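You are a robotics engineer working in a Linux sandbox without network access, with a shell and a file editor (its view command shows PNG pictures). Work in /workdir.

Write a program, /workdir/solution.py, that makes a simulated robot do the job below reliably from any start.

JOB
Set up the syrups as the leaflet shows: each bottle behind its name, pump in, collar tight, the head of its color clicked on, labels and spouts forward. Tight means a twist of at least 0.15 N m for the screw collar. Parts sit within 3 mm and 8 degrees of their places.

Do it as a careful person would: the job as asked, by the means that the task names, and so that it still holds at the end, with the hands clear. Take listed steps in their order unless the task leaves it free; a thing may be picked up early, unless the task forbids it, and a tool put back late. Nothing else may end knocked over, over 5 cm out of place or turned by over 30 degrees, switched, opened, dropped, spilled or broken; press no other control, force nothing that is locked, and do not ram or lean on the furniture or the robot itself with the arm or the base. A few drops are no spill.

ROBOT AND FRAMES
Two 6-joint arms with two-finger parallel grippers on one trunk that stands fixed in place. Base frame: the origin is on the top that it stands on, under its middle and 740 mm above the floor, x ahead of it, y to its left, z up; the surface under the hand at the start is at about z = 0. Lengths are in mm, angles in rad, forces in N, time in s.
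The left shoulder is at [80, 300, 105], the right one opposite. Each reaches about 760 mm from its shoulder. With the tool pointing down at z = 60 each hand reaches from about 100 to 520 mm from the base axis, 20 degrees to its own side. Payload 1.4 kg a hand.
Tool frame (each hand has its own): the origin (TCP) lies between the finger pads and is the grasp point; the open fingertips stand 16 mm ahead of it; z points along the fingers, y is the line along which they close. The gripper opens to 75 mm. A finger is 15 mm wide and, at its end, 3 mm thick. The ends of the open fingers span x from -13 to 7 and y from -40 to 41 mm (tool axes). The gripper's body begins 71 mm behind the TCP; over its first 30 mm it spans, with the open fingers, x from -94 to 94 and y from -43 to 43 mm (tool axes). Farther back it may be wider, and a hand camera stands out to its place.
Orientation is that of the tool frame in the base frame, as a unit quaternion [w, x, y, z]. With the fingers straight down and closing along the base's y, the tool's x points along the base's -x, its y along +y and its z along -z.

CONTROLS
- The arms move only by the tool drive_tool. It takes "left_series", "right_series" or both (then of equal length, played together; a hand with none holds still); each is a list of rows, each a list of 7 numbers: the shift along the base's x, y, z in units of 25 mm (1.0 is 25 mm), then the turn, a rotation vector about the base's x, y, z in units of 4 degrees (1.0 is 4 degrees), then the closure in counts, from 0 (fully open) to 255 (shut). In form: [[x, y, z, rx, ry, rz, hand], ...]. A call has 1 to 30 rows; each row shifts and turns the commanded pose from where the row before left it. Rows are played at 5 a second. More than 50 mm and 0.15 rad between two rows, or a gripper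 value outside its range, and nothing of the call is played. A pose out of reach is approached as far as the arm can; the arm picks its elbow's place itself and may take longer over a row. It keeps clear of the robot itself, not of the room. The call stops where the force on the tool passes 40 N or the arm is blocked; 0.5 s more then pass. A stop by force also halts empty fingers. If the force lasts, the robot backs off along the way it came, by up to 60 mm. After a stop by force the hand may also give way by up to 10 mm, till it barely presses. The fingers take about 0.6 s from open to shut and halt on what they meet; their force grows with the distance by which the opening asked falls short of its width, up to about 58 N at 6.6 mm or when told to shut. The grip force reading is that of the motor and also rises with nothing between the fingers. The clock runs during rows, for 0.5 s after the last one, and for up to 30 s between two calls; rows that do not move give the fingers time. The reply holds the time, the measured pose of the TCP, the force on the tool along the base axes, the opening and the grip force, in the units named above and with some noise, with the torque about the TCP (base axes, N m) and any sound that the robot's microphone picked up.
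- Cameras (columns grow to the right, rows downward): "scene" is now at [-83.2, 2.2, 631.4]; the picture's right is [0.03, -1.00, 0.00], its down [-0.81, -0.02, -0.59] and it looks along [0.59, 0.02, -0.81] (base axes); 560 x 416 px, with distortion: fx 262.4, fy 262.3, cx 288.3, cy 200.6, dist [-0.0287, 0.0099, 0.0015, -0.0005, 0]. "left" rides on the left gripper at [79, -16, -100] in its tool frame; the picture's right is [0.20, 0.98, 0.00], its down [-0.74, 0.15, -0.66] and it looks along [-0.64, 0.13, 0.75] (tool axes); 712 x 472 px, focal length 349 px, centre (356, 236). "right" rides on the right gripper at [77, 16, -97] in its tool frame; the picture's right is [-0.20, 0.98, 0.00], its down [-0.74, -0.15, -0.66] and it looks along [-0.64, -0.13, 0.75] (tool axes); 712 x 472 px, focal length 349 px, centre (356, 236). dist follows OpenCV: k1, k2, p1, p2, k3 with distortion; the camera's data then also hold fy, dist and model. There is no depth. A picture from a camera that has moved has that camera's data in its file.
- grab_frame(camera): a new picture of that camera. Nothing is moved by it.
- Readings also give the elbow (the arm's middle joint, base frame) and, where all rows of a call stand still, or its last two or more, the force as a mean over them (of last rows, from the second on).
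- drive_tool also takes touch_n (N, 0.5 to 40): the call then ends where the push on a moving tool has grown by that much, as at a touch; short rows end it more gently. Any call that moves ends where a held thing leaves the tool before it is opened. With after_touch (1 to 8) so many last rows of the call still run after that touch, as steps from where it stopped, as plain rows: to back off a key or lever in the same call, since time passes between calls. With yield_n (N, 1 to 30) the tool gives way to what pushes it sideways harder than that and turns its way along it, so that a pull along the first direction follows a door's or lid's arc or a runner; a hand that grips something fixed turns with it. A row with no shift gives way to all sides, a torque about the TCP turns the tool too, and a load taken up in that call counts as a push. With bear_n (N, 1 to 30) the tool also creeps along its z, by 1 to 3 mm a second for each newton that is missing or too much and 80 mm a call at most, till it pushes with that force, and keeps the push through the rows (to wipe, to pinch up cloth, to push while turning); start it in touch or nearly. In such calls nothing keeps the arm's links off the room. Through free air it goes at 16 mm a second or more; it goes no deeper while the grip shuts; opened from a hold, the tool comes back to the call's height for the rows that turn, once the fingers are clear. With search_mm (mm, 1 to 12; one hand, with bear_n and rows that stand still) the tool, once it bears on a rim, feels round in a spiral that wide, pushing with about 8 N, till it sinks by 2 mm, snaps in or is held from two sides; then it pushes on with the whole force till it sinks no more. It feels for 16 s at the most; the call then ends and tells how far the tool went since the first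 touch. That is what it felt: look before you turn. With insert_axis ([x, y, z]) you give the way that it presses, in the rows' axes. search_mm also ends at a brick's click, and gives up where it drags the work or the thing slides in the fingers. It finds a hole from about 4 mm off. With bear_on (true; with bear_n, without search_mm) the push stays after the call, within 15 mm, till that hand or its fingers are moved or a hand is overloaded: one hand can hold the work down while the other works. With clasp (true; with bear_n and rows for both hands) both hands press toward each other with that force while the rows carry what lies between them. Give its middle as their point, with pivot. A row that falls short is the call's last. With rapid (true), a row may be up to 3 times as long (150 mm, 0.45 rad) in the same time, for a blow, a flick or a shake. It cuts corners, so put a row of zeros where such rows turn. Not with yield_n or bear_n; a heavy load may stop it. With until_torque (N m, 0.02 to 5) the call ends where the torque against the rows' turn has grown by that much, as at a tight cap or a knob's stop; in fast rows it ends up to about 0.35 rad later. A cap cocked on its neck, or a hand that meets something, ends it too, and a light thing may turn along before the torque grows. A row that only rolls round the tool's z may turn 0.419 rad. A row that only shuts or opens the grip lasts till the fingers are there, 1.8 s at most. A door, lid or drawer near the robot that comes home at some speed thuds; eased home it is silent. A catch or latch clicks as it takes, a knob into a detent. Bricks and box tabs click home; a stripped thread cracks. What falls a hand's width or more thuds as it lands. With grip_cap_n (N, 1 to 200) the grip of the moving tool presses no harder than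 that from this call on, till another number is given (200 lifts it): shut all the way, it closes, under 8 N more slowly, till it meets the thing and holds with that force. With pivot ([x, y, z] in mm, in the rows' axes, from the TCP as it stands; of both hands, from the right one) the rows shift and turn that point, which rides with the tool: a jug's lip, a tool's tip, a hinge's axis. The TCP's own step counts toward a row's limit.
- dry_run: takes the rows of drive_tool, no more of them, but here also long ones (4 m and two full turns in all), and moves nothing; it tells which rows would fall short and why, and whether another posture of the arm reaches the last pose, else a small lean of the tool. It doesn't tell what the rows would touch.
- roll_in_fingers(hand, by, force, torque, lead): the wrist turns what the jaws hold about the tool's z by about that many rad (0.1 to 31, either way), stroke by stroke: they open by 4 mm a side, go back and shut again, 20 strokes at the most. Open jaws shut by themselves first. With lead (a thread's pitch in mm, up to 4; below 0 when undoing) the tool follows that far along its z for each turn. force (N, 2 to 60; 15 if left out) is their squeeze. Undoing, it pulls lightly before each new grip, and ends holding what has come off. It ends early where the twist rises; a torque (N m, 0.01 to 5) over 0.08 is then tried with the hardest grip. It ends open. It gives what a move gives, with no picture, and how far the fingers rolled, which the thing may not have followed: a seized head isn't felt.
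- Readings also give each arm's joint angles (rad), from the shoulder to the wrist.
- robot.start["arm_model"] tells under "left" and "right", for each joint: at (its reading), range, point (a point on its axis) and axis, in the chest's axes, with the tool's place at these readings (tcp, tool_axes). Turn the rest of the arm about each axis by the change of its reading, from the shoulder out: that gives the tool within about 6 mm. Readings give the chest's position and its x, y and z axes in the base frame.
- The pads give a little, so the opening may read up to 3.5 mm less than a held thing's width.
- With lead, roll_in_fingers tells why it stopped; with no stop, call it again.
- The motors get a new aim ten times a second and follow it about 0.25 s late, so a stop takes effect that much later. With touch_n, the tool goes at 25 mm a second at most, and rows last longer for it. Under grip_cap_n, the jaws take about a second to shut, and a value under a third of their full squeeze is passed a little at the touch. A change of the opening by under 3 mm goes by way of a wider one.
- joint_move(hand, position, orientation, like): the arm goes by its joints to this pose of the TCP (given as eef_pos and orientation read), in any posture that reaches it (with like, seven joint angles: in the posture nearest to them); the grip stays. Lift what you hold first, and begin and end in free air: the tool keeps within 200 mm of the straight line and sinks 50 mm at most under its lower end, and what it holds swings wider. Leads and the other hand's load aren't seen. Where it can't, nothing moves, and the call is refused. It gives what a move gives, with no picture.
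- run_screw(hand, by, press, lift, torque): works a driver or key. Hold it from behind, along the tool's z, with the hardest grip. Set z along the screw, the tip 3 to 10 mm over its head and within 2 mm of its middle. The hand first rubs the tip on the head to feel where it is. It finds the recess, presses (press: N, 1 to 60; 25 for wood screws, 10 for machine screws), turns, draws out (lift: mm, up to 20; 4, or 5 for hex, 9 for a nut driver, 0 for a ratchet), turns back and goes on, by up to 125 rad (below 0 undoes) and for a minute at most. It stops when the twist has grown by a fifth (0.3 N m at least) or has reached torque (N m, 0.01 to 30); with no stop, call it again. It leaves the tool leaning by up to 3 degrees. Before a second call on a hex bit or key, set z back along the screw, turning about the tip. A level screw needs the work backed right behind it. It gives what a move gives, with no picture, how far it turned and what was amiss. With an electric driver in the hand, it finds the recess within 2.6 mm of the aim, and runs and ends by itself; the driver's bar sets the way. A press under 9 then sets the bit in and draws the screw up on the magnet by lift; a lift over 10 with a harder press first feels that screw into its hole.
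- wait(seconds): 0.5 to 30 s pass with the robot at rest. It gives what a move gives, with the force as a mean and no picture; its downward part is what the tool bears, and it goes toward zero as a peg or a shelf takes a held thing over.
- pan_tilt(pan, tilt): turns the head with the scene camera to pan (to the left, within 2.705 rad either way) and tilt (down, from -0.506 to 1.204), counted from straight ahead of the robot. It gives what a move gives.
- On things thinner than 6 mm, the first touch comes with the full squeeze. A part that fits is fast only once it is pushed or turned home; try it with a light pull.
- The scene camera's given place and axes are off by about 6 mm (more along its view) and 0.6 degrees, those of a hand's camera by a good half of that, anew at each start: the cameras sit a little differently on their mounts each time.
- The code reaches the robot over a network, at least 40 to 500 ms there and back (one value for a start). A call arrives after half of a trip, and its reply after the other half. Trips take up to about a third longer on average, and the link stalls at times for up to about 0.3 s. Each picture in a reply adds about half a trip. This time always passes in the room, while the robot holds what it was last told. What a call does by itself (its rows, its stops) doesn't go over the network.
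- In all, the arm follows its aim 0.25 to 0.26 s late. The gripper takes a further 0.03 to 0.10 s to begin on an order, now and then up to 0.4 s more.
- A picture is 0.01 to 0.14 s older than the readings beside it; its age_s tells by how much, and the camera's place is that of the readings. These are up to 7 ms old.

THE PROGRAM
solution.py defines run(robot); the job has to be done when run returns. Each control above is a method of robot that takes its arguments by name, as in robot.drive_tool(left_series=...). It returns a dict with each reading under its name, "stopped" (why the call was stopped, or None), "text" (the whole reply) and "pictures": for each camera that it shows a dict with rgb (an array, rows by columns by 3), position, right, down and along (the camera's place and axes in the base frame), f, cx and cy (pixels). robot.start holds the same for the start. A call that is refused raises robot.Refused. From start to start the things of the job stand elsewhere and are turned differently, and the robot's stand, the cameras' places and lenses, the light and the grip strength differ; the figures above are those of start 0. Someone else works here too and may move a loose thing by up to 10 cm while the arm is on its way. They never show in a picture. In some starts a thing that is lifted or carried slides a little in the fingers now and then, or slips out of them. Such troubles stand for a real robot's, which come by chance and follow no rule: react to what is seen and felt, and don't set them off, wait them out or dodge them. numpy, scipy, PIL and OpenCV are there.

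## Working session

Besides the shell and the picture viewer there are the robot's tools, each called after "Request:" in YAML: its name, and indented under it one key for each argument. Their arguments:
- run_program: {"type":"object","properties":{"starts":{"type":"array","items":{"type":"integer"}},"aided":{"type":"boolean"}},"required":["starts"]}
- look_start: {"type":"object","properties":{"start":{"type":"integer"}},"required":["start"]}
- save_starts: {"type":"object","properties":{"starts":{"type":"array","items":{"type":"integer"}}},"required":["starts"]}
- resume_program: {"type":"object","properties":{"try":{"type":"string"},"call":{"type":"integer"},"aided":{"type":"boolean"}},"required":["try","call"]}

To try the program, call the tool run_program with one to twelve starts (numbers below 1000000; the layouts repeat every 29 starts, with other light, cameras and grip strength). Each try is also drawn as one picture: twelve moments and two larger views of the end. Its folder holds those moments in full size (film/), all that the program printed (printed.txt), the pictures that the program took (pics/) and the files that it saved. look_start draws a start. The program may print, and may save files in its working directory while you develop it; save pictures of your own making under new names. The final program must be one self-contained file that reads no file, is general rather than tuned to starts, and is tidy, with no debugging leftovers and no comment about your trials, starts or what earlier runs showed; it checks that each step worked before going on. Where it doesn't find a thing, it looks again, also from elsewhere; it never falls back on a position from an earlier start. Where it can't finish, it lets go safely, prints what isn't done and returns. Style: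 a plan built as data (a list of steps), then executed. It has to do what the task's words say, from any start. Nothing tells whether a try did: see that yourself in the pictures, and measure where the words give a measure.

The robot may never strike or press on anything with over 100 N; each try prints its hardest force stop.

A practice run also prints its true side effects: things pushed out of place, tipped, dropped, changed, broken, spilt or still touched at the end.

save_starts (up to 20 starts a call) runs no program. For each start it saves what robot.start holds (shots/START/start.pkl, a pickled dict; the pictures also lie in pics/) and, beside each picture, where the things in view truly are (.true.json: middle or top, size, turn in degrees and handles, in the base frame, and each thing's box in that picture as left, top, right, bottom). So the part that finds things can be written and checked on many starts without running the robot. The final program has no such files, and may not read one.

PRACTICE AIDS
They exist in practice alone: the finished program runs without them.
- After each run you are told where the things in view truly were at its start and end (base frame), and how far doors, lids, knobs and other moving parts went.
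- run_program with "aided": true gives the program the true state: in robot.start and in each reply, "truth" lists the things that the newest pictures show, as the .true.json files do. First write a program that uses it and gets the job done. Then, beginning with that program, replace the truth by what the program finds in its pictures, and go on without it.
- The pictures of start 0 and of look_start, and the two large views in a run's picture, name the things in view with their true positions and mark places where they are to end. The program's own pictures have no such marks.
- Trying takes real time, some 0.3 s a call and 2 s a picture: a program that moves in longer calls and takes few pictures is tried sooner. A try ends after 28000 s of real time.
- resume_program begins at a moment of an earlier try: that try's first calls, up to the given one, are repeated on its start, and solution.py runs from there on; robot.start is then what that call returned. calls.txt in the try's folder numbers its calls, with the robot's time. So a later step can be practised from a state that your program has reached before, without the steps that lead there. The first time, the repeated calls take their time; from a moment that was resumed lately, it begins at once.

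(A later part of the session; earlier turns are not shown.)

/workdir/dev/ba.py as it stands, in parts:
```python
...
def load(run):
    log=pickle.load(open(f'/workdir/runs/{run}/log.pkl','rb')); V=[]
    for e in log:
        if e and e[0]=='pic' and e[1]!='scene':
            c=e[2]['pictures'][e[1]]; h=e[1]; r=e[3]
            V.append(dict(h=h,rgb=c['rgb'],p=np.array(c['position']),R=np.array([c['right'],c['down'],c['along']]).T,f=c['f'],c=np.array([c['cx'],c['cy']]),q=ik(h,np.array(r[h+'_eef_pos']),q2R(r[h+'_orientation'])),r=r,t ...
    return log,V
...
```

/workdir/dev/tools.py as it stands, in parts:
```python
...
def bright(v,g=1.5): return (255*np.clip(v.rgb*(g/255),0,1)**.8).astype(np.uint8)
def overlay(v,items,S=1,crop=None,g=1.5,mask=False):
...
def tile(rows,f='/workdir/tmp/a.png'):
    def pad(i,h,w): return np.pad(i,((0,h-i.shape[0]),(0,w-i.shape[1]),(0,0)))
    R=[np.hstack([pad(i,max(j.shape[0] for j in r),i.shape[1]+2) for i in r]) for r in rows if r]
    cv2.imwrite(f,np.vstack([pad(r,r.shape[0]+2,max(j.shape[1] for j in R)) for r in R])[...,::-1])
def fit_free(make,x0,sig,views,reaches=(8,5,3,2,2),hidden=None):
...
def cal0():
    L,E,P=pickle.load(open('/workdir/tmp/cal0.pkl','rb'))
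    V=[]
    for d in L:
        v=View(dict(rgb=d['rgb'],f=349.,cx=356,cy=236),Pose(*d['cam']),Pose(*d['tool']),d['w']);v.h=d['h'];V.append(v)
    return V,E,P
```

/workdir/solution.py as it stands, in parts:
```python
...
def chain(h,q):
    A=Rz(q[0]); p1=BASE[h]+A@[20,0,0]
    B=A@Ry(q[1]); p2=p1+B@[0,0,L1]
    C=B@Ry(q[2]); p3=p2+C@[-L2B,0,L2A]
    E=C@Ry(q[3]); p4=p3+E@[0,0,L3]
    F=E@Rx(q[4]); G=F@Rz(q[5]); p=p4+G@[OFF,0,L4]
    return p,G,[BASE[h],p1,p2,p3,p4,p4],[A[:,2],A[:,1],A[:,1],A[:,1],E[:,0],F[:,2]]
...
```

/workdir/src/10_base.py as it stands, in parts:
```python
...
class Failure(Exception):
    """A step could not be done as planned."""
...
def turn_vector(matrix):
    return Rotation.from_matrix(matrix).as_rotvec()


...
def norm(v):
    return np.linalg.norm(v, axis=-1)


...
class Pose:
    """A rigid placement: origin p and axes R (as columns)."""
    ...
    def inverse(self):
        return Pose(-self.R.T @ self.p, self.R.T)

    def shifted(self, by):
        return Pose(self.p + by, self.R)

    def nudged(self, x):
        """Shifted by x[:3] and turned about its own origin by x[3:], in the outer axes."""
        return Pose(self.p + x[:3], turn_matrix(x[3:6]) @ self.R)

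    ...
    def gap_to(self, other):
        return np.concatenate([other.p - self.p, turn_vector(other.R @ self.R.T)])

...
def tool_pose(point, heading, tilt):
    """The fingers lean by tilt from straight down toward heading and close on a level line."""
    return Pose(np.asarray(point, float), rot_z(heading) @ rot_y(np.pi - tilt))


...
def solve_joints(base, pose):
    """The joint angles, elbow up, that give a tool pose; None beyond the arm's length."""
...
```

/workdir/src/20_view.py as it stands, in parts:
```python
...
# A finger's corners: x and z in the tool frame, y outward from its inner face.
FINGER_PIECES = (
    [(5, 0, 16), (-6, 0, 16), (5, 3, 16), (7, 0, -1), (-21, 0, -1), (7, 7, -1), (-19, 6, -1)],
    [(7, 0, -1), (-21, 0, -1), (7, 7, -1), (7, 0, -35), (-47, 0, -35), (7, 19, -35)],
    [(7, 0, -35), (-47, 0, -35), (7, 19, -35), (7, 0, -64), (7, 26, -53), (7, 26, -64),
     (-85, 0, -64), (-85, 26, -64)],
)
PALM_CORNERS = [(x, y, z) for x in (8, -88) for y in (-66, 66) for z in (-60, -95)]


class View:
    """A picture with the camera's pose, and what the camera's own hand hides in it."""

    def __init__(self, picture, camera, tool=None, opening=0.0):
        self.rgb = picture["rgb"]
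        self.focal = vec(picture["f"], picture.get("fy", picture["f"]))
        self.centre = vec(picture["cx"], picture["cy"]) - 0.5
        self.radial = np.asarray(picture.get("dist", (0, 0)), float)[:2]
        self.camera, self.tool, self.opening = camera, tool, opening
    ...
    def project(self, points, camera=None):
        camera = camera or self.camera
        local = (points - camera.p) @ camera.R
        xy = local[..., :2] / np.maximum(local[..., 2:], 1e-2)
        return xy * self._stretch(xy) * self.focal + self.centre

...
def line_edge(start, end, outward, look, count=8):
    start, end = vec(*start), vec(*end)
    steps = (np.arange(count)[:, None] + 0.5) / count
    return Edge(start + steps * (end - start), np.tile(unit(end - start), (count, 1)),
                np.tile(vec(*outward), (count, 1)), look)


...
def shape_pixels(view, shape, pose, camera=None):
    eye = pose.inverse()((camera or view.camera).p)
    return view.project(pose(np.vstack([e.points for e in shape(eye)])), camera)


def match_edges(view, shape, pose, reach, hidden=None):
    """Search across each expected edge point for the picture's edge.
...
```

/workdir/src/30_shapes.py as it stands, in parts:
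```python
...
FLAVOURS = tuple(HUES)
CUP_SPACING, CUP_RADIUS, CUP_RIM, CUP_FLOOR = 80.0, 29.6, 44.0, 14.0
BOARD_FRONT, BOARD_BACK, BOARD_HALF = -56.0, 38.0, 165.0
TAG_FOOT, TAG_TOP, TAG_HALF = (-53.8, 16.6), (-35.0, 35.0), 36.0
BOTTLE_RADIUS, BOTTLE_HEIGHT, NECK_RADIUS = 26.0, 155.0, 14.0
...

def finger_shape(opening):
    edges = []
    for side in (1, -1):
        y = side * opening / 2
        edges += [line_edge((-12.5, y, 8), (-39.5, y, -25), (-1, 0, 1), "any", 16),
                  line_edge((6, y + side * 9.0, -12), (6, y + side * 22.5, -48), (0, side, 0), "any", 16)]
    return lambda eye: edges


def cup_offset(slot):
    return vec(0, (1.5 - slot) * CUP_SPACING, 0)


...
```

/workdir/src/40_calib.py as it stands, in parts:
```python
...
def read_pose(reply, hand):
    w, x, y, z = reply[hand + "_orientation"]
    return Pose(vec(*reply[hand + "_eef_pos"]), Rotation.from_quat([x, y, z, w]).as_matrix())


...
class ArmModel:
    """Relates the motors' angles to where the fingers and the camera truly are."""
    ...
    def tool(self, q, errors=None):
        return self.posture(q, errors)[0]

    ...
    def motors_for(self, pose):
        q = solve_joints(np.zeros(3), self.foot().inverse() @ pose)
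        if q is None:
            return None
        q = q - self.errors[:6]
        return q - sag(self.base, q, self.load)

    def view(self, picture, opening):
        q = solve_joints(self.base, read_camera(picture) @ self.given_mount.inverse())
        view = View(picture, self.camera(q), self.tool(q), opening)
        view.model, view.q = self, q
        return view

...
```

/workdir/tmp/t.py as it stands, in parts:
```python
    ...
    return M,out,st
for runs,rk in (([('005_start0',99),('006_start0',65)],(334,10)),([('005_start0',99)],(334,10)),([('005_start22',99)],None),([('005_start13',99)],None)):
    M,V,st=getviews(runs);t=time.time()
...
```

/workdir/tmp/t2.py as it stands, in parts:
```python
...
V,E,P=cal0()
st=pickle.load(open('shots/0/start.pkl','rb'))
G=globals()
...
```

View /workdir/tmp/a.png

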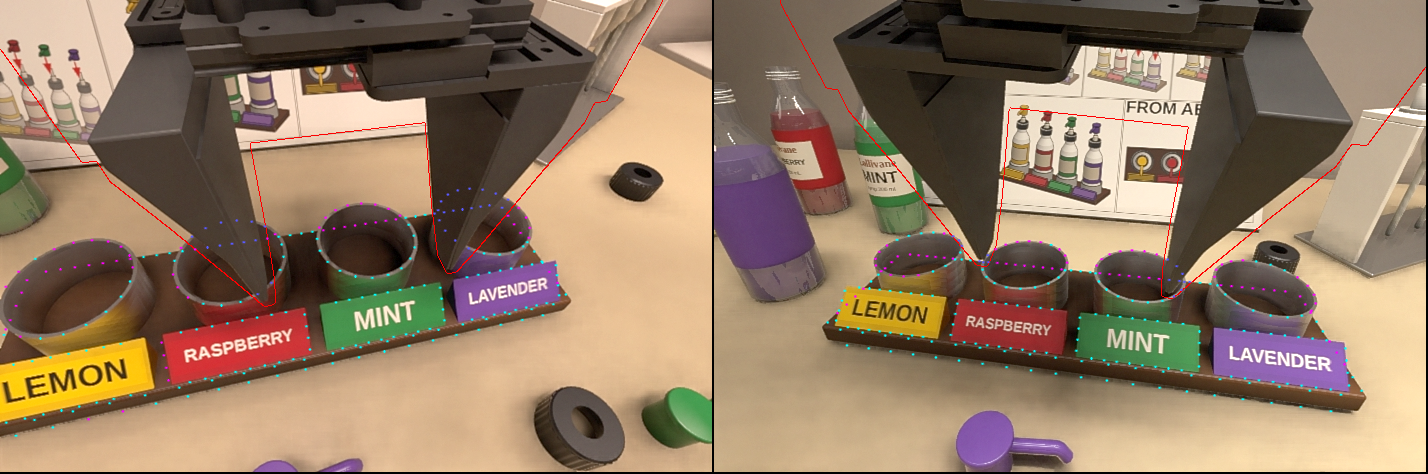

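```bash
cd /workdir; sed -i "s#st=pickle.load(open('shots/0/start.pkl','rb'))#st=dict(truth=json.load(open('shots/0/pics/000_scene.true.json'))['things'])#" tmp/t2.py; python3 tmp/t2.py
cat > tmp/t3.py <<'E'
exec(open('/workdir/dev/tools.py').read())
V,E,P=cal0()
M=[]
for h in('left','right'):
    vs=[v for v in V if v.h==h and v.opening>74]
    m=View(dict(rgb=np.mean([v.rgb for v in vs],0),f=349.,cx=356,cy=236),vs[0].tool.inverse()@vs[0].camera);M.append(m);print(np.mean([v.opening for v in vs]))
def make(x):
    e=[]
    for s in(1,-1):
        y=s*37.5
        e+=[line_edge((x[0],y,8),(x[1],y,-25),(-1,0,1),'any',16),line_edge((6,y+s*x[2],-12),(6,y+s*x[3],-48),(0,s,0),'any',16)]
    return (lambda eye:e),Pose(np.zeros(3))
for vs in([M[0]],[M[1]],M):
    x=fit_free(make,[-12.5,-39.5,9,22.5],[3]*4,vs);print(x)
tile([[overlay(m,[make(x)],2,g=2.2)[::-1,::-1][:620] ] for m in M],'tmp/b.png')
E
python3 tmp/t3.py
```

```text
  support 0.69 med 0.19 [325.44  17.04   0.43] {'CUP_SPACING': 80.0, 'CUP_RADIUS': 29.8, 'CUP_RIM': 44.2, 'CUP_FLOOR': 15.0, 'BOARD_FRONT': -54.3, 'BOARD_BACK': 37.4, 'TAG_FOOT.0': -53.9, 'TAG_FOOT.1': 16.4, 'TAG_TOP.0': -35.1, 'TAG_TOP.1': 34.8, 'TAG_HALF': 35.9}
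  support 0.47 med 0.15 [391.35 418.18  -0.  ] {'BOTTLE_RADIUS': 26.0, 'SLEEVE.0': 33.0, 'SLEEVE.1': 96.9}
  support 0.65 med 0.12 [462.74 341.96   0.  ] {'BOTTLE_RADIUS': 25.9, 'SLEEVE.0': 33.0, 'SLEEVE.1': 96.9}
  support 0.66 med 0.13 [437.05 226.99  -0.  ] {'BOTTLE_RADIUS': 26.0, 'SLEEVE.0': 33.1, 'SLEEVE.1': 97.2}
  support 0.79 med 0.18 [321.54 259.84  -0.  ] {'BOTTLE_RADIUS': 26.0, 'SLEEVE.0': 33.3, 'SLEEVE.1': 97.4}
75.19999999999997
75.0
  support 0.62 med 0.33 [-13.31 -38.14   7.17  22.35]
  support 0.70 med 0.13 [-17.48 -41.98   8.94  24.18]
  support 0.39 med 0.44 [-13.37 -38.14   7.17  22.35]
```

View /workdir/tmp/b.png

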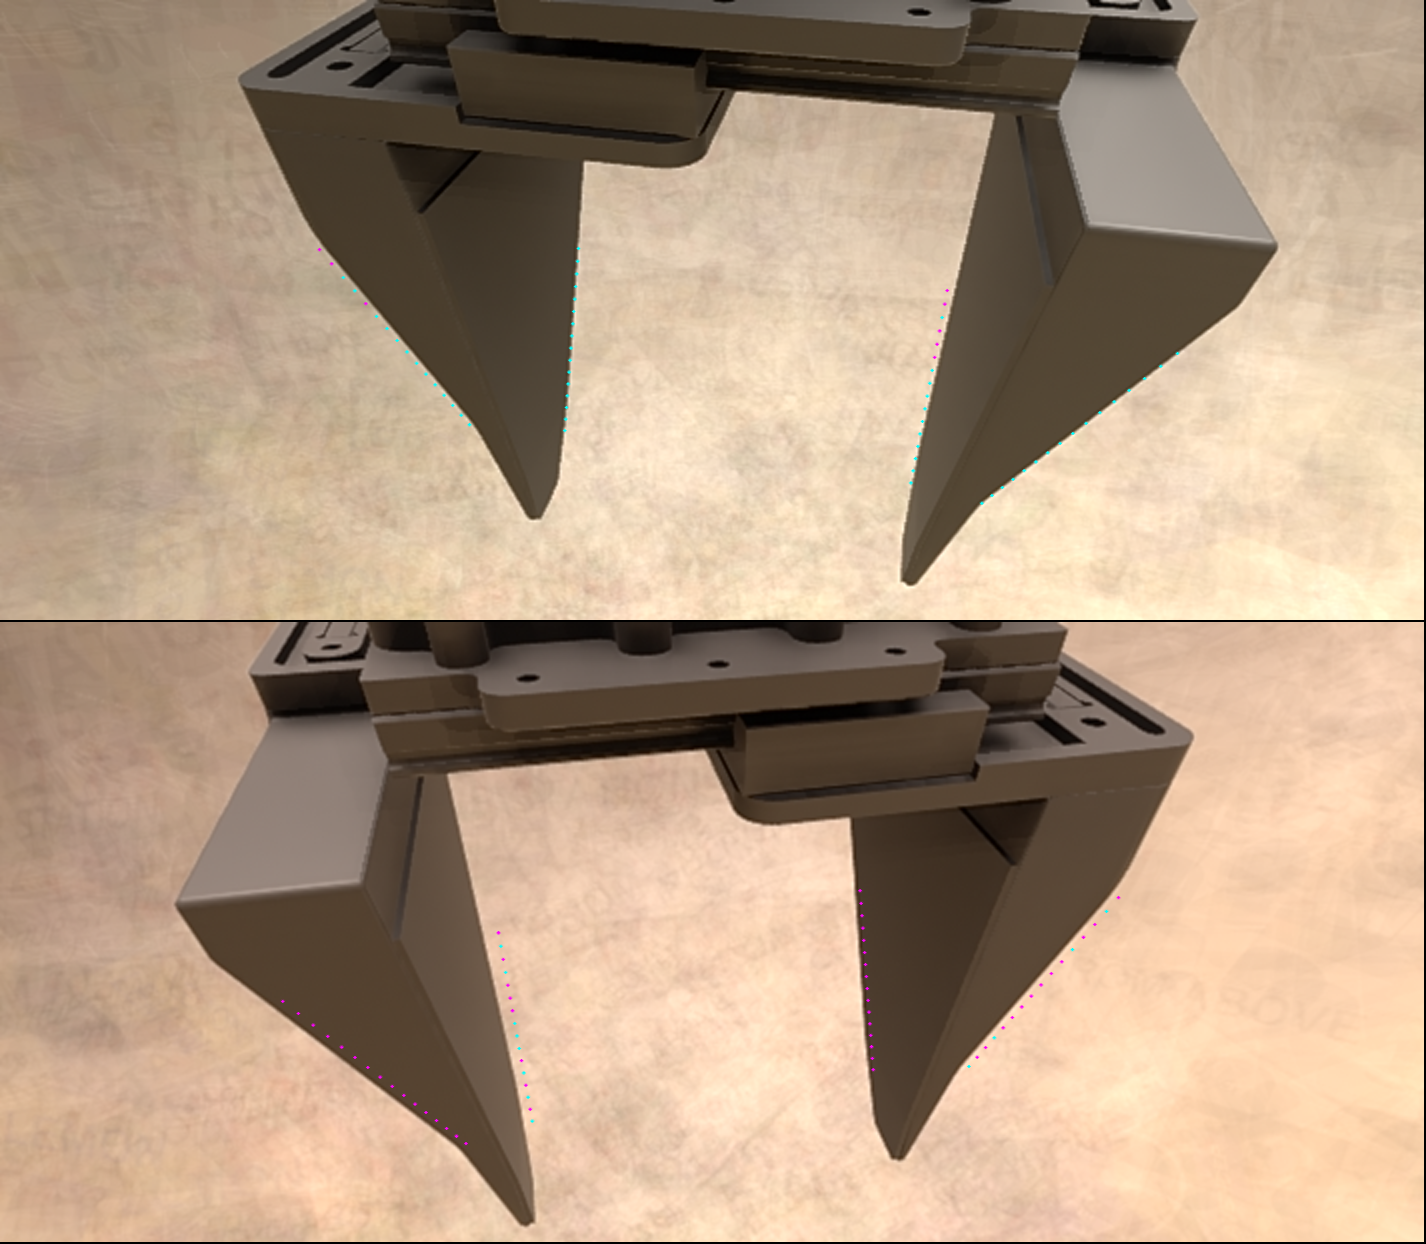

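```bash
cd /workdir; cat > tmp/t3.py <<'E'
exec(open('/workdir/dev/tools.py').read())
from scipy.optimize import least_squares
M=[]
BA={(0,'left'):[6.5,.4,-3.7],(0,'right'):[6.8,1,-8.5],(22,'left'):[-5.6,1,2.3],(22,'right'):[.7,-.3,.6],(13,'left'):[-3.3,3.2,4.3],(13,'right'):[-1.3,.2,2.8]}
for s in (0,13,22):
    log=pickle.load(open(f'runs/005_start{s}/log.pkl','rb'));st=log[0][1]
    for h in('left','right'):
        m=ArmModel(st,h);ims=[e[2]['pictures'][h]['rgb'] for e in log if e and e[0]=='pic' and e[1]==h]
        v=View(dict(rgb=np.mean(ims,0),f=349.,cx=356,cy=236),m.given_mount);v.given=m.given_mount;v.x=np.r_[BA[s,h],0,0,0];M.append(v)
pickle.dump([(v.rgb,v.given.p,v.given.R,v.x) for v in M],open('tmp/means.pkl','wb'))
rows=[]
for v in M:
    g=v.map('grey');t=cv2.threshold(g.astype(np.uint8),0,1,cv2.THRESH_OTSU|cv2.THRESH_BINARY_INV)[1]
    c=max(cv2.findContours(t,cv2.RETR_EXTERNAL,cv2.CHAIN_APPROX_NONE)[0],key=len)
    print(cv2.approxPolyDP(c,1.2,True)[:,0].tolist())
    v.camera=v.given.nudged(v.x)
    r=[]
    for s in(1,-1):
        p=v.project(vec(0,s*39,10)).astype(int);r.append(cv2.resize(bright(v,2.2)[p[1]-20:p[1]+50,p[0]-35:p[0]+35],None,fx=5,fy=5,interpolation=cv2.INTER_CUBIC))
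    rows.append(r)
tile([rows[0]+rows[1],rows[2]+rows[3],rows[4]+rows[5]])
E
python3 tmp/t3.py
```

```text
[[74, 345], [74, 349], [78, 348], [166, 357], [168, 359], [167, 361], [174, 387], [174, 391], [171, 394], [153, 404], [143, 405], [143, 407], [135, 407], [134, 409], [126, 410], [125, 412], [123, 410], [116, 410], [114, 413], [110, 408], [125, 435], [114, 460], [114, 464], [119, 471], [528, 471], [592, 433], [580, 405], [554, 354], [477, 263], [449, 215], [441, 209], [439, 209], [441, 212], [432, 233], [429, 259], [421, 389], [419, 392], [386, 388], [367, 389], [358, 396], [344, 426], [216, 416], [214, 414], [231, 333], [251, 252], [259, 210], [261, 182], [257, 179], [249, 185], [218, 223], [94, 317]]
[[623, 328], [608, 305], [602, 299], [486, 212], [453, 172], [455, 168], [450, 170], [444, 161], [438, 164], [443, 178], [434, 181], [428, 186], [425, 186], [423, 183], [422, 184], [426, 195], [441, 195], [442, 191], [445, 191], [453, 238], [488, 390], [487, 396], [359, 408], [342, 375], [336, 372], [316, 371], [287, 374], [285, 372], [275, 224], [267, 204], [261, 202], [254, 211], [232, 249], [151, 342], [116, 412], [116, 416], [178, 454], [181, 457], [178, 467], [183, 471], [571, 471], [586, 448], [577, 424], [577, 417], [614, 349]]
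[[18, 352], [19, 355], [25, 354], [128, 364], [131, 367], [131, 371], [146, 407], [146, 412], [144, 414], [140, 414], [131, 420], [125, 427], [115, 432], [90, 437], [88, 441], [94, 449], [94, 452], [85, 471], [588, 471], [626, 451], [623, 441], [582, 365], [572, 351], [488, 257], [453, 203], [448, 203], [446, 205], [437, 226], [432, 271], [433, 278], [428, 332], [429, 342], [426, 389], [423, 403], [393, 400], [365, 401], [356, 406], [341, 440], [336, 445], [199, 434], [199, 418], [243, 231], [246, 206], [249, 196], [250, 177], [249, 168], [245, 166], [203, 210], [48, 316]]
[[657, 349], [639, 321], [632, 314], [488, 207], [458, 170], [454, 169], [450, 172], [452, 205], [460, 249], [498, 419], [496, 423], [359, 432], [341, 398], [337, 394], [323, 390], [281, 393], [279, 388], [274, 276], [269, 225], [260, 204], [254, 203], [224, 249], [129, 354], [89, 426], [85, 437], [147, 471], [606, 471], [604, 464], [597, 453], [595, 440]]
[[34, 339], [34, 342], [37, 341], [145, 353], [146, 361], [161, 400], [160, 407], [153, 420], [145, 430], [131, 435], [120, 435], [109, 438], [104, 437], [106, 442], [93, 471], [574, 471], [628, 443], [633, 442], [638, 437], [596, 361], [583, 342], [491, 243], [459, 195], [453, 196], [444, 215], [443, 227], [441, 231], [442, 237], [438, 268], [431, 390], [399, 387], [384, 387], [373, 390], [368, 394], [352, 428], [349, 431], [208, 420], [209, 406], [245, 246], [248, 237], [251, 236], [251, 234], [250, 235], [248, 233], [257, 182], [257, 162], [254, 160], [250, 160], [213, 201], [62, 305]]
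[[659, 353], [637, 322], [497, 218], [459, 174], [456, 174], [453, 176], [453, 198], [458, 224], [456, 231], [461, 243], [451, 243], [450, 245], [457, 253], [462, 252], [464, 256], [501, 422], [500, 428], [364, 438], [346, 403], [339, 398], [331, 396], [317, 396], [285, 399], [283, 390], [278, 279], [273, 230], [265, 210], [263, 208], [257, 208], [228, 256], [136, 360], [96, 435], [94, 442], [145, 471], [607, 471], [600, 456], [598, 446], [659, 357]]
```

View /workdir/tmp/a.png

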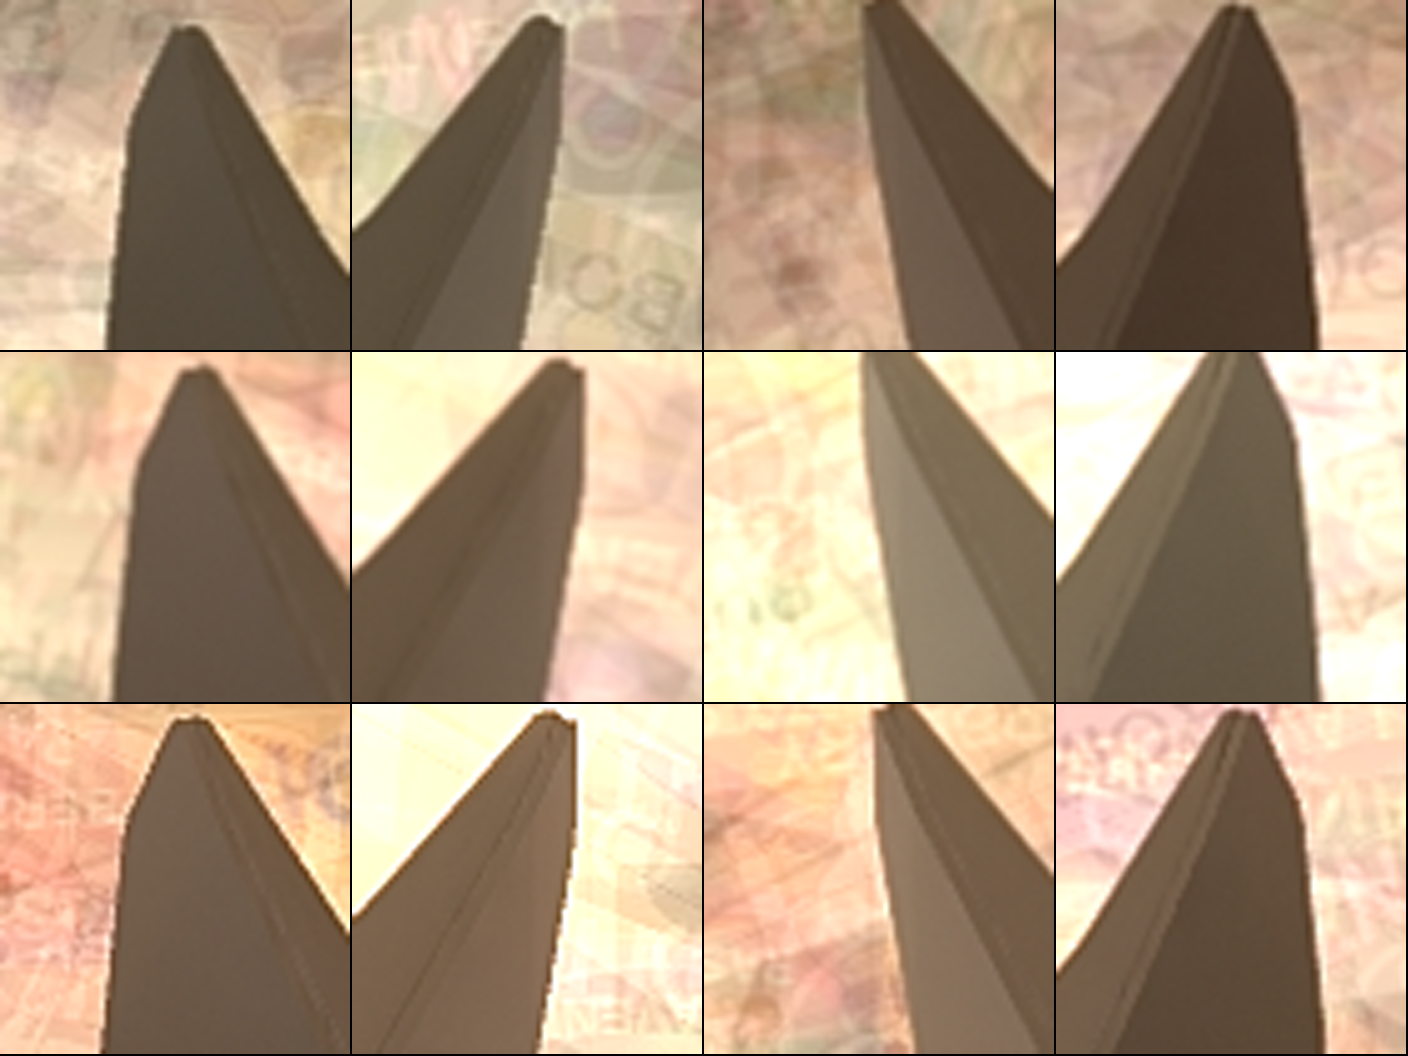

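```bash
cd /workdir; cat > tmp/t3.py <<'E'
exec(open('/workdir/dev/tools.py').read())
from scipy.optimize import least_squares
M=[]
for rgb,p,R,x in pickle.load(open('tmp/means.pkl','rb')):
    v=View(dict(rgb=rgb,f=349.,cx=356,cy=236),Pose(p,R));v.given=Pose(p,R);v.x=x;M.append(v)
def make(x):
    e=[]
    for s in(1,-1):
        y=s*37.5
        e+=[line_edge((x[0],y,2),(x[1],y,-8),(-1,0,1),'dark',8),line_edge((x[6],y,-14),(x[7],y,-32),(-1,0,1),'dark',12),
        line_edge((x[8],y+s*x[2],-12),(x[8],y+s*x[3],-46),(0,s,0),'dark',16),line_edge((x[8],y+s*x[4],12),(x[8],y+s*x[5],-4),(0,s,0),'dark',12),
        line_edge((x[8],y+s*.8,x[9]),(x[8],y+s*2,x[9]),(0,0,1),'dark',3)]
    return (lambda eye:e)
g0=np.array([-17,-25,8,22,3,6,-30,-45,6,16.]);gs=np.array([4,4,4,4,3,3,4,4,1,.5])
z=np.zeros(10+36);sig=np.r_[gs,np.tile([1.5,1.5,1.5,.3*DEG,.3*DEG,.3*DEG],6)];x0=np.r_[g0,np.concatenate([v.x for v in M])];I=Pose(np.zeros(3))
for reach in(10,8,6,4,3,2,2):
    x=x0+z*sig;F=[]
    for i,v in enumerate(M): v.camera=v.given.nudged(x[10+6*i:][:6]);F.append(match_edges(v,make(x),I,reach))
    def res(z):
        x=x0+z*sig
        return np.concatenate([((shape_pixels(v,make(x),I,v.given.nudged(x[10+6*i:][:6]))-f[0])*f[1]).sum(1)*np.sqrt(f[2])*2 for i,(v,f) in enumerate(zip(M,F))]+[z])
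    z=least_squares(res,z,loss='cauchy',f_scale=reach/2).x;r=res(z);print(np.median(abs(r[:-46]))/2,np.mean([f[2].mean() for f in F]))
x=x0+z*sig;print(x[:10]);print(x[10:].reshape(6,6)/[1,1,1,DEG,DEG,DEG]);print((x-x0)[10:].reshape(6,6)[:,:3])
tile([[overlay(m,[(make(x),I)],2,g=2.2)[::-1,::-1][:640] ] for m in M[:2]],'tmp/b.png')
E
python3 tmp/t3.py
```

```text
0.18208111219551443 0.99459606
0.16285732486741208 1.0
0.15483637108800294 1.0
0.11689233594426618 1.0
0.10151712523647571 0.99836606
0.09489216707393267 0.94478536
0.09052162929671155 0.9379085
[-14.23 -22.5    5.64  15.48   2.99   4.32 -27.82 -41.07  20.14  22.33]
[[ 5.9   4.23 -4.25  1.37  7.05  0.39]
 [ 5.53 -3.98 -8.5  -1.28  6.57 -0.6 ]
 [-1.88  5.41  4.84  1.23  6.61  0.47]
 [-2.09 -5.15  1.87 -1.25  6.6  -1.1 ]
 [-3.09  4.57  3.94  1.38  5.92  0.75]
 [-0.44 -5.53  1.15 -1.1   6.96 -0.74]]
[[-0.6   3.83 -0.55]
 [-1.27 -4.98 -0.  ]
 [ 1.42  2.21  0.54]
 [-0.79 -5.35 -0.93]
 [ 2.51  3.57  1.64]
 [-1.14 -5.23  0.55]]
```

```bash
cd /workdir; python3 - <<'E'
s=open('tmp/t3.py').read()
s=s.replace("line_edge((x[8],y+s*x[2],-12),(x[8],y+s*x[3],-46)","line_edge((x[10],y+s*x[2],-12),(x[11],y+s*x[3],-46)").replace("(x[8],y+s*x[5],-4)","(x[12],y+s*x[5],-4)").replace("y=s*37.5","y=s*x[13]")
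s=s.replace("6,16.])","6,16.,6,6,6,37.5])").replace("4,4,1,.5])","4,4,1,.5,4,4,4,.3])").replace("10+36","14+36").replace("10+6*i","14+6*i").replace("[:10]","[:14]").replace("[10:]","[14:]")
s=s.replace("[((shape_pixels","[np.arcsinh(((shape_pixels").replace("np.sqrt(f[2])*2 for","np.sqrt(f[2])*2) for").replace(",loss='cauchy',f_scale=reach/2","")
open('tmp/t3.py','w').write(s)
E
python3 tmp/t3.py
```

```text
0.11020800062436642 0.99459606
0.10382220986038282 1.0
0.09745396440075112 1.0
0.09832029657662278 1.0
0.09321057263282559 1.0
0.09619912790823154 1.0
0.09760896292319686 1.0
[-19.65 -26.45   5.31  17.33   2.72   4.95 -30.3  -42.15   5.97  15.68   7.74   9.76   6.76  38.02]
[[ 6.72  1.6  -3.24  0.71  0.28 -0.16]
 [ 6.19 -0.85 -7.93 -0.52 -0.02  0.11]
 [-2.64  3.09  4.72  0.59  0.07 -0.06]
 [-2.56 -1.77  2.05 -0.4   0.03 -0.22]
 [-3.92  1.77  3.43  0.6  -0.52  0.09]
 [-0.58 -2.56  1.6  -0.35  0.3  -0.01]]
[[ 0.22  1.2   0.46]
 [-0.61 -1.85  0.57]
 [ 0.66 -0.11  0.42]
 [-1.26 -1.97 -0.75]
 [ 1.68  0.77  1.13]
 [-1.28 -2.26  1.  ]]
```

```bash
cd /workdir; python3 - <<'E'
s=open('tmp/t3.py').read()
s=s.replace("(x[6],y,-14),(x[7],y,-32)","(x[6],y+s*x[14],-14),(x[7],y+s*x[15],-32)").replace("(x[1],y,-8)","(x[1],y+s*x[16],-8)").replace("(x[0],y,2)","(x[0],y+s*x[17],2)")
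s=s.replace("6,6,6,37.5])","6,6,6,37.5,0,0,0,0])").replace("4,4,4,.3])","4,4,4,.3,3,3,3,.5])").replace("14+36","18+36").replace("14+6*i","18+6*i").replace("[:14]","[:18]").replace("[14:]","[18:]")
open('tmp/t4.py','w').write(s)
E
python3 tmp/t4.py | tail -14; python3 - <<'E'
exec(open('/workdir/dev/tools.py').read())
for h in ('left','right'):
    G=[ArmModel(pickle.load(open(f'shots/{s}/start.pkl','rb')),h).given_mount for s in range(29)]
    P=np.array([g.p for g in G]);R=Rotation.from_matrix([g.R for g in G]).mean().as_matrix()
    print(P.mean(0),P.std(0),np.round(R.T,4).tolist(),np.std([turn_vector(g.R@R.T)/DEG for g in G],0))
    for s in (0,13,22): print(s,G[s].p-P.mean(0),turn_vector(G[s].R@R.T)/DEG)
    print([pickle.load(open(f'shots/{s}/start.pkl','rb'))['pictures'][h]['f'] for s in range(8)])
E
```

```text
0.07147158742628049 1.0
[-17.62 -26.82   7.61  21.81   3.39   6.21 -31.9  -48.1    5.9   15.77   6.17   6.27   5.96  37.56   0.98   2.07   0.7    0.05]
[[ 7.39  0.35 -3.13  0.13  0.06 -0.2 ]
 [ 6.72  0.32 -8.12  0.08 -0.13  0.07]
 [-2.52  2.28  4.25  0.11  0.16 -0.02]
 [-2.31 -0.84  1.65  0.18  0.08 -0.32]
 [-4.02  0.61  2.78  0.02 -0.32  0.06]
 [-0.24 -1.53  1.41  0.23  0.27 -0.06]]
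[[ 0.89 -0.05  0.57]
 [-0.08 -0.68  0.38]
 [ 0.78 -0.92 -0.05]
 [-1.01 -1.04 -1.15]
 [ 1.58 -0.39  0.48]
 [-0.94 -1.23  0.81]]
[ 79.07 -16.44 -99.53] [0.44 0.49 0.27] [[0.2031, 0.9792, 0.0005], [-0.7384, 0.1535, -0.6567], [-0.6431, 0.133, 0.7541]] [0.05 0.08 0.05]
0 [-0.73 -0.33  0.1 ] [-0.13 -0.03 -0.02]
13 [-0.42  0.85  0.02] [-0.04 -0.1  -0.  ]
22 [-0.7   0.33 -0.47] [-0.06  0.15  0.09]
[349.0, 349.0, 349.0, 349.0, 349.0, 349.0, 349.0, 349.0]
[ 78.7   16.37 -99.75] [1.17 1.19 0.53] [[-0.2034, 0.9791, -0.0004], [-0.7384, -0.1536, -0.6566], [-0.643, -0.1333, 0.7542]] [0.06 0.08 0.06]
0 [-1.54  0.89  2.39] [-0.12 -0.17 -0.11]
13 [ 1.88  1.4  -0.25] [ 0.03 -0.06  0.03]
22 [ 1.75  1.58 -0.09] [-0.01 -0.05 -0.  ]
[349.0, 349.0, 349.0, 349.0, 349.0, 349.0, 349.0, 349.0]
```

```bash
cd /workdir; python3 - <<'E'
s=open('src/30_shapes.py').read()
a=s.index("def finger_shape");b=s.index("def cup_offset")
s=s[:a]+'''def finger_shape(opening):
    outline = (((-17.6, 0.1, 2), (-48.1, 2.1, -32), (-1, 0, 1), 20),
               ((6.2, 7.7, -12), (6.2, 21.9, -46), (0, 1, 0), 16),
               ((6.0, 3.45, 12), (6.0, 6.25, -4), (0, 1, 0), 12),
               ((6.0, 0.8, 15.8), (6.0, 2.0, 15.8), (0, 0, 1), 3))
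    half = vec(0, opening / 2, 0)
    edges = [line_edge((start + half) * side, (end + half) * side, out * side, "dark", count)
             for start, end, out, count in outline for side in (vec(1, 1, 1), vec(1, -1, 1))]
    return lambda eye: edges


'''+s[b:]
s=s.replace("80.0, 29.6, 44.0, 14.0","80.0, 29.7, 44.0, 14.0").replace("-56.0, 38.0, 165.0","-54.5, 38.0, 165.0").replace("(-53.8, 16.6), (-35.0, 35.0)","(-53.9, 16.4), (-35.1, 34.8)")
open('src/30_shapes.py','w').write(s)
s=open('src/20_view.py').read()
a=s.index("FINGER_PIECES = (");b=s.index("class View")
s=s[:a]+'''FINGER_PIECES = (
    [(6, 0, 16), (-7, 0, 16), (6, 3, 16), (-13, 0, 7), (6, 0, -9), (-27, 0, -9), (6, 7, -9)],
    [(6, 0, -9), (-27, 1, -9), (6, 7, -9), (-75, 3, -62), (6, 3, -62), (6, 24, -50), (6, 25, -66)],
)
PALM_CORNERS = [(x, y, z) for x in (6, -88) for y in (-52, 52) for z in (-62, -90)]


'''+s[b:]
open('src/20_view.py','w').write(s)
E
sed -i "s/for runs,rk in ((\[('005_start0',99),('006_start0',65)\],(334,10)),/for runs,rk in (/" tmp/t.py; time python3 tmp/t.py
```

```text
[('005_start0', 99)] 637 misfit 0.3553026110613199 9.83273983001709 [array([ 7.55,  0.44, -3.41,  0.12,  0.11, -0.14]), array([ 6.56,  0.24, -8.17,  0.07, -0.03,  0.05])] [np.float64(0.5), np.float64(0.5)]
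    [-0.03 -0.13  0.04  0.91 -0.88  1.78] [-17.23   0.63  10.75] [ 0.12 -0.15 -0.  ] [ 6.75  0.26 -3.53] [-0.03  0.1  -0.03]
    [ 0.5  -0.66  0.36  2.36  0.84  3.63] [-7.92  3.21  8.5 ] [-0.12  0.04  0.  ] [ 6.69  1.01 -8.35] [ 0.15 -0.19 -0.21]
  anchored 0.38602269066990413 3.191340923309326
    [-0.18 -0.26  0.08  0.9  -0.9   1.74] [-14.82   1.09  -1.86] [-0.02 -0.52 -0.  ] [ 6.59  0.28 -3.54] [-0.03  0.11 -0.03]
    [ 0.37 -0.66  0.32  2.38  0.86  3.6 ] [-6.92  3.71 -1.76] [-0.36 -0.35  0.  ] [ 6.69  0.98 -8.33] [ 0.14 -0.2  -0.2 ]
   [[-19.4 -19.3 -19.1 -19.7 -18.9 -19.6 -18.1 -19.3 -17.8 -18.  -17.  -19.4 -18.8]
 [  5.4   5.5   5.6   5.7   3.8   4.1   4.7   4.7   4.6   3.4   2.7   4.4   4.7]]
[('005_start22', 99)] 379 misfit 0.3811468151962423 7.24991774559021 [array([-4.46,  0.57,  3.02,  0.01, -0.16,  0.01]), array([-0.5 , -1.72,  1.76,  0.17,  0.31, -0.09])] [np.float64(0.5), np.float64(0.5)]
    [ 0.58 -0.9   0.93  0.13  2.1  -0.19] [-9.12  4.73 10.66] [ 0.41 -0.32  0.  ] [-5.12  0.74  2.81] [-0.11 -0.12 -0.02]
    [-0.63 -0.54 -0.26  3.07 -2.02  2.43] [0.44 1.78 9.56] [-0.4   0.19 -0.  ] [ 0.39 -1.09  1.47] [ 0.27  0.45 -0.26]
  anchored 0.415715974257728 2.627983808517456
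    [ 0.58 -0.7   0.76  0.16  2.12 -0.17] [-8.52  4.47 -2.29] [ 0.35 -0.79  0.  ] [-5.3   0.79  2.81] [-0.08 -0.08 -0.02]
    [-0.72 -0.56 -0.32  3.1  -2.02  2.4 ] [ 0.81  1.33 -2.74] [-0.5  -0.13 -0.  ] [ 0.38 -1.1   1.5 ] [ 0.26  0.43 -0.26]
   [[-12.2 -13.  -11.6 -12.2 -11.6 -11.8 -11.8 -12.3 -11.7 -12.2 -11.9 -11.8]
 [  3.6   3.6   4.3   3.8   4.2   4.5   4.5   3.8   4.4   4.    4.    4.4]]
[('005_start13', 99)] 687 misfit 0.3336717840164716 9.3386549949646 [array([-2.56,  2.14,  4.12,  0.08,  0.23, -0.07]), array([-2.36, -0.59,  1.51,  0.2 ,  0.15, -0.23])] [np.float64(0.5), np.float64(0.5)]
    [-0.34 -0.92 -0.05 -4.11  0.48 -4.59] [-25.93   1.23   3.93] [ 0.39  0.23 -0.  ] [-3.35  2.65  4.13] [ 0.04  0.13 -0.22]
    [ 0.01 -0.8   0.2  -2.2   0.45  1.09] [-16.16  -2.46   3.71] [-0.38 -0.28  0.  ] [-1.18  0.08  1.49] [ 0.26  0.12 -0.4 ]
  anchored 0.3665164039143022 2.480252504348755
    [-0.37 -0.75 -0.12 -4.17  0.5  -4.62] [-23.25   1.91   2.06] [ 0.43  0.1  -0.  ] [-3.16  2.54  4.07] [ 0.02  0.15 -0.19]
    [-0.04 -0.7   0.19 -2.31  0.46  1.1 ] [-14.01  -2.68   1.37] [-0.32 -0.36 -0.  ] [-1.05  0.15  1.39] [ 0.25  0.16 -0.41]
   [[-4.5 -4.1 -4.8 -5.1 -5.8 -6.4 -6.2 -6.4 -5.8 -5.9 -7.  -6.1]
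 [-2.3 -2.3 -2.6 -2.4 -3.8 -3.1 -4.9 -2.7 -4.6 -2.6 -5.5 -3.2]]
real	1m2.190s
user	1m22.980s
sys	0m1.530s
```

```bash
cd /workdir; cat > src/50_arm.py <<'E'
# ------------------------------------------------------------------ motion

FULL_OPENING = 75.0
ROW_UNITS = vec(25, 25, 25, 4 * DEG, 4 * DEG, 4 * DEG)
ROW_TURN = 0.11


def between(start, goal, count):
    gap = start.gap_to(goal)
    return [start.nudged(gap * t) for t in np.linspace(0, 1, count + 1)[1:]]


def paced(path, step):
    """Rows along a path of close poses, at most step mm apart, that start and stop gently."""
    gaps = np.array([a.gap_to(b) for a, b in zip(path, path[1:])])
    marks = np.cumsum(np.r_[0, np.maximum(norm(gaps[:, :3]) / step, norm(gaps[:, 3:]) / ROW_TURN) + 1e-6])
    count = int(np.ceil(marks[-1] + min(2.0, 2 * marks[-1])))
    speeds = np.minimum(np.minimum(np.arange(1, count + 1), np.arange(count, 0, -1)), 3)
    places = np.interp(np.cumsum(speeds) / speeds.sum() * marks[-1], marks, np.arange(len(path)))
    whole = np.minimum(places.astype(int), len(gaps) - 1)
    return [path[k].nudged(gaps[k] * (t - k)) for k, t in zip(whole, places)]


class Link:
    """The robot with its latest readings."""

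    def __init__(self, robot):
        self.robot, self.reading = robot, robot.start

    def call(self, control, **arguments):
        try:
            reply = getattr(self.robot, control)(**arguments)
        except self.robot.Refused as refusal:
            raise Failure(f"{control} was refused: {refusal}") from refusal
        if "clock" in reply:
            self.reading = reply
        return reply


class Arm:
    """Moves one hand by its true pose, as the arm's model gives it."""

    def __init__(self, link, hand):
        self.link, self.hand = link, hand
        self.side = 1 if hand == "left" else -1
        self.model = ArmModel(link.reading, hand)
        self.order = read_pose(link.reading, hand)
        self.closure = 0

    def read(self, name):
        return np.array(self.link.reading[f"{self.hand}_{name}"])

    @property
    def opening(self):
        return float(self.read("gripper_width"))

    @property
    def q(self):
        return solve_joints(self.model.base, read_pose(self.link.reading, self.hand))

    @property
    def pose(self):
        return self.model.tool(self.q)

    @property
    def aim(self):
        return self.model.tool(solve_joints(self.model.base, self.order))

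    def play(self, poses, **options):
        """Send poses as rows. Gives the last reply; a stop of any kind ends the motion."""
        angles = [self.model.motors_for(pose) for pose in poses]
        if min(map(joint_room, angles)) < -0.01:
            raise Failure(f"a pose is out of the {self.hand} arm's reach")
        orders = [chain(self.model.base, q)[0] for q in angles]
        for first in range(0, len(orders), 30):
            part = [self.order] + orders[first:first + 30]
            rows = [(a.gap_to(b) / ROW_UNITS).tolist() + [self.closure] for a, b in zip(part, part[1:])]
            reply = self.link.call("drive_tool", **{self.hand + "_series": rows}, **options)
            self.order = read_pose(reply, self.hand) if reply["stopped"] else part[-1]
            if reply["stopped"]:
                raise Failure(f"the {self.hand} arm was stopped: {reply['stopped']}")
        return reply

    def follow(self, path, step=30, rest=1, **options):
        rows = paced([self.aim] + path, step)
        return self.play(rows + rows[-1:] * rest, **options)

    def line(self, goal, step=15, rest=1, **options):
        return self.follow([goal], step, rest, **options)

    def shift(self, by, step=15, rest=1):
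        return self.line(self.aim.shifted(by), step, rest)

    def settle(self, goal, tolerance=0.7, point=np.zeros(3), step=15, tries=7):
        """Steer by the readings until a point of the tool frame is where the goal puts it."""
        for attempt in range(tries):
            gap = self.pose.gap_to(goal)
            miss = goal(point) - self.pose(point)
            if norm(miss * (1, 1, 0.6)) < tolerance and norm(gap[3:]) < 1.2 * DEG:
                break
            if attempt and norm(gap[3:]) < 1.2 * DEG:
                gap = np.r_[miss, 0, 0, 0]
            self.line(self.aim.nudged(gap * (0.65 if norm(miss) < 4 else 1)), step)
        return goal(point) - self.pose(point)

    def open(self, width=FULL_OPENING):
        self.closure = int(np.clip(255 * (1 - width / FULL_OPENING), 0, 255))
        self.play([self.aim] * 2)

    def shut(self, force):
        self.closure = 255
        self.play([self.aim] * 3, grip_cap_n=force)
        return self.opening

    def look(self):
        picture = self.link.call("grab_frame", camera=self.hand)["pictures"][self.hand]
        return self.model.view(picture, self.opening)


E
cat > dev/x2.py <<'E'
import sys,pickle
ERR=None
class Spy:
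    def __init__(s,robot): s.r=robot;s.start=robot.start;s.Refused=robot.Refused;s.log=[('start',{},robot.start)]
    def __getattr__(s,n):
        def f(**k):
            r=getattr(s.r,n)(**k);s.log.append((n,k,r))
            extra=[l for l in r['text'].split('\n') if not l.startswith(('left_','right_','clock','chest','head pan'))and 'allow a turn' not in l]
            if extra and n!='grab_frame': print('   #',len(s.log)-1,extra)
            return r
        return f
def run(robot):
    global spy
    sys.stdout=open("out.txt","w",buffering=1);np.set_printoptions(suppress=True,linewidth=200,precision=1)
    spy=Spy(robot);link=Link(spy);L,R=Arm(link,'left'),Arm(link,'right')
    for a in(L,R):
        a.model.errors=np.array(ERR[a.hand]); a.closure=255 if a.read('finger_force')>3 else int(np.clip(255*(1-a.opening/75),0,255))
    try: main(L,R)
    finally: pickle.dump(spy.log,open('log.pkl','wb'))
def st(a,tag=''): print(len(spy.log)-1,tag,a.hand,a.pose.p,'lag',a.aim.gap_to(a.pose)/[1,1,1,DEG,DEG,DEG],'F',a.read('force'),'T',a.read('ft_torque').tolist(),'w',a.opening,a.read('finger_force'),'t',a.link.reading['clock'])
def shiftof(c): return vec(-8.3-0.0057*c[1],6.4+0.006*(c[0]-250)+.001*c[1],0)
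def truth(cam,c,r=45,name=''):
    T=spy.grab_frame(camera=cam)['truth']
    T=[dict(t,centre=t['centre']+shiftof(t['centre'])) for t in T];T=[t for t in T if norm(t['centre'][:2]-c[:2])<r and name in t['name']]
    print(len(spy.log)-1,'  TRUTH',*[f"{t['name'][-6:]} {t['centre']} yaw {t['yaw']} tilt {t['tilt']} {t['foot_top_z']} { {k:v for k,v in t.items() if k not in('name','centre','yaw','tilt','foot_top_z','size','box')} or ''};" for t in T]); return T
def tp(p,h,t): return tool_pose(p,h*DEG,t*DEG)
E
python3 -c "
import pickle
E=pickle.load(open('tmp/cal0.pkl','rb'))[1]
print('ERR=',{h:e.round(5).tolist() for h,e in E.items()})" >> dev/x2.py
cat > dev/e5.py <<'E'
def main(L,R):
    for a in(L,R):
        p=a.aim.p;a.follow([tp((*p[:2],150),0,10),tp((*p[:2],240),0,30)])
    R.line(tp((250,-170,130),60,25),30)
    L.line(tp((290,260,210),-10,38),30);c=truth('left',vec(321.5,259.8))[0]['centre']
    L.settle(tp((*c[:2],180),-10,38),2);L.settle(tp((*c[:2],143),-10,38));L.shut(40);st(L);L.model.load=.3
    L.shift(60*UP);truth('left',c)
    c=vec(325.7,-23)
    L.line(tp((300,130,205),-30,38),30);print(L.settle(tp((*c,196),-50,38),step=30));truth('right',c);truth('left',c)
    for i in range(4): L.shift(-9*UP);st(L)
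    for i in range(3): L.shift(-3*UP);st(L)
    t=truth('right',c)
    if L.pose.p[2]>165: return
    L.open(50);L.model.load=0;L.shift(40*UP);b=truth('left',c)[0]['centre']
    L.line(tp((250,90,170),-55,35),30);L.open()
    R.line(tp((420,-270,220),20,50),30);c=max([t['centre'] for t in truth('right',vec(476,-253),150,'syrup pump')],key=lambda c:c[1])
    R.open(33);R.settle(tp((*c[:2],190),20,50),2);R.settle(tp((*c[:2],151),20,50));R.shut(30);st(R);truth('right',c,30)
    R.shift(140*UP);truth('right',c,30)
    c=b[:2];print(R.settle(tp((*c,322),40,50),step=30));truth('left',c);truth('right',c)
    R.shift(-40*UP);st(R);truth('left',c)
    for i in range(8): R.shift(-10*UP);st(R)
    for i in range(4): R.shift(-3*UP);st(R)
    truth('left',c)
    if R.pose.p[2]>200: return
    R.open(45);R.shift(50*UP);truth('right',c);truth('left',c)
    R.open(60);R.follow([tp((250,-110,230),40,35),tp((208,-106,60),45,25)]);c=truth('right',vec(208,-106),100,'collar')[0]['centre']
    R.settle(tp((*c[:2],50),45,25),2);R.settle(tp((*c[:2],20),45,25));truth('right',c);R.shut(30);st(R);truth('right',c)
    R.shift(215*UP,30);truth('right',c)
    print(R.settle(tp((*b[:2],240),45,25)));truth('left',b);truth('right',b)
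E
cat src/*.py dev/x2.py dev/e5.py > solution.py
```

```text
(no output)
```

Request:
run_program:
  starts: [0]
  aided: true

```text
start 0: the program ran to its end; ended at 125 s after 82 calls; force stops 0; side effects: syr pump0 is still touched; syr collar0 is still touched; picture: runs/009_start0/film.png
truly, at the start (base frame, mm): lemon syrup bottle middle [402.0, 411.0, 78.0], turned -87.0 degrees; syrup pump middle [476.0, -253.0, 94.0], turned -61.0 degrees; raspberry syrup bottle middle [473.0, 334.0, 78.0], turned -112.0 degrees; syrup pump middle [501.0, -296.0, 94.0], turned -61.0 degrees; mint syrup bottle middle [447.0, 219.0, 78.0], turned -87.0 degrees; syrup pump middle [525.0, -340.0, 94.0], turned -61.0 degrees; lavender syrup bottle middle [332.0, 252.0, 78.0], turned 129.0 degrees; syrup pump middle [550.0, -383.0, 94.0], turned -61.0 degrees; screw collar middle [215.0, -112.0, 10.0], turned -125.0 degrees; pump head middle [160.0, 4.0, 12.0], turned -93.0 degrees; screw collar middle [429.0, -160.0, 10.0], turned -122.0 degrees; pump head middle [173.0, 114.0, 12.0], turned 135.0 degrees; screw collar middle [380.0, -304.0, 10.0], turned -56.0 degrees; pump head middle [205.0, -181.0, 12.0], turned 3.0 degrees; screw collar middle [313.0, -440.0, 10.0], turned -109.0 degrees; pump head middle [223.0, 26.0, 12.0], turned 6.0 degrees
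truly, at the end (base frame, mm): lemon syrup bottle middle [402.0, 411.0, 78.0], turned -87.0 degrees; syrup pump middle [339.0, -49.0, 231.0], turned -52.0 degrees; raspberry syrup bottle middle [473.0, 334.0, 78.0], turned -112.0 degrees; syrup pump middle [501.0, -296.0, 94.0], turned -61.0 degrees; mint syrup bottle middle [447.0, 219.0, 78.0], turned -87.0 degrees; syrup pump middle [526.0, -340.0, 94.0], turned -61.0 degrees; lavender syrup bottle middle [334.0, -30.0, 94.0], turned 89.0 degrees; syrup pump middle [550.0, -383.0, 94.0], turned -61.0 degrees; screw collar middle [333.0, -26.0, 231.0], turned -121.0 degrees; pump head middle [160.0, 4.0, 12.0], turned -93.0 degrees; screw collar middle [429.0, -160.0, 10.0], turned -122.0 degrees; pump head middle [173.0, 114.0, 12.0], turned 135.0 degrees; screw collar middle [380.0, -304.0, 10.0], turned -56.0 degrees; pump head middle [211.0, -190.0, 12.0], turned 5.0 degrees; screw collar middle [313.0, -440.0, 10.0], turned -109.0 degrees; pump head middle [223.0, 26.0, 12.0], turned 6.0 degrees
```

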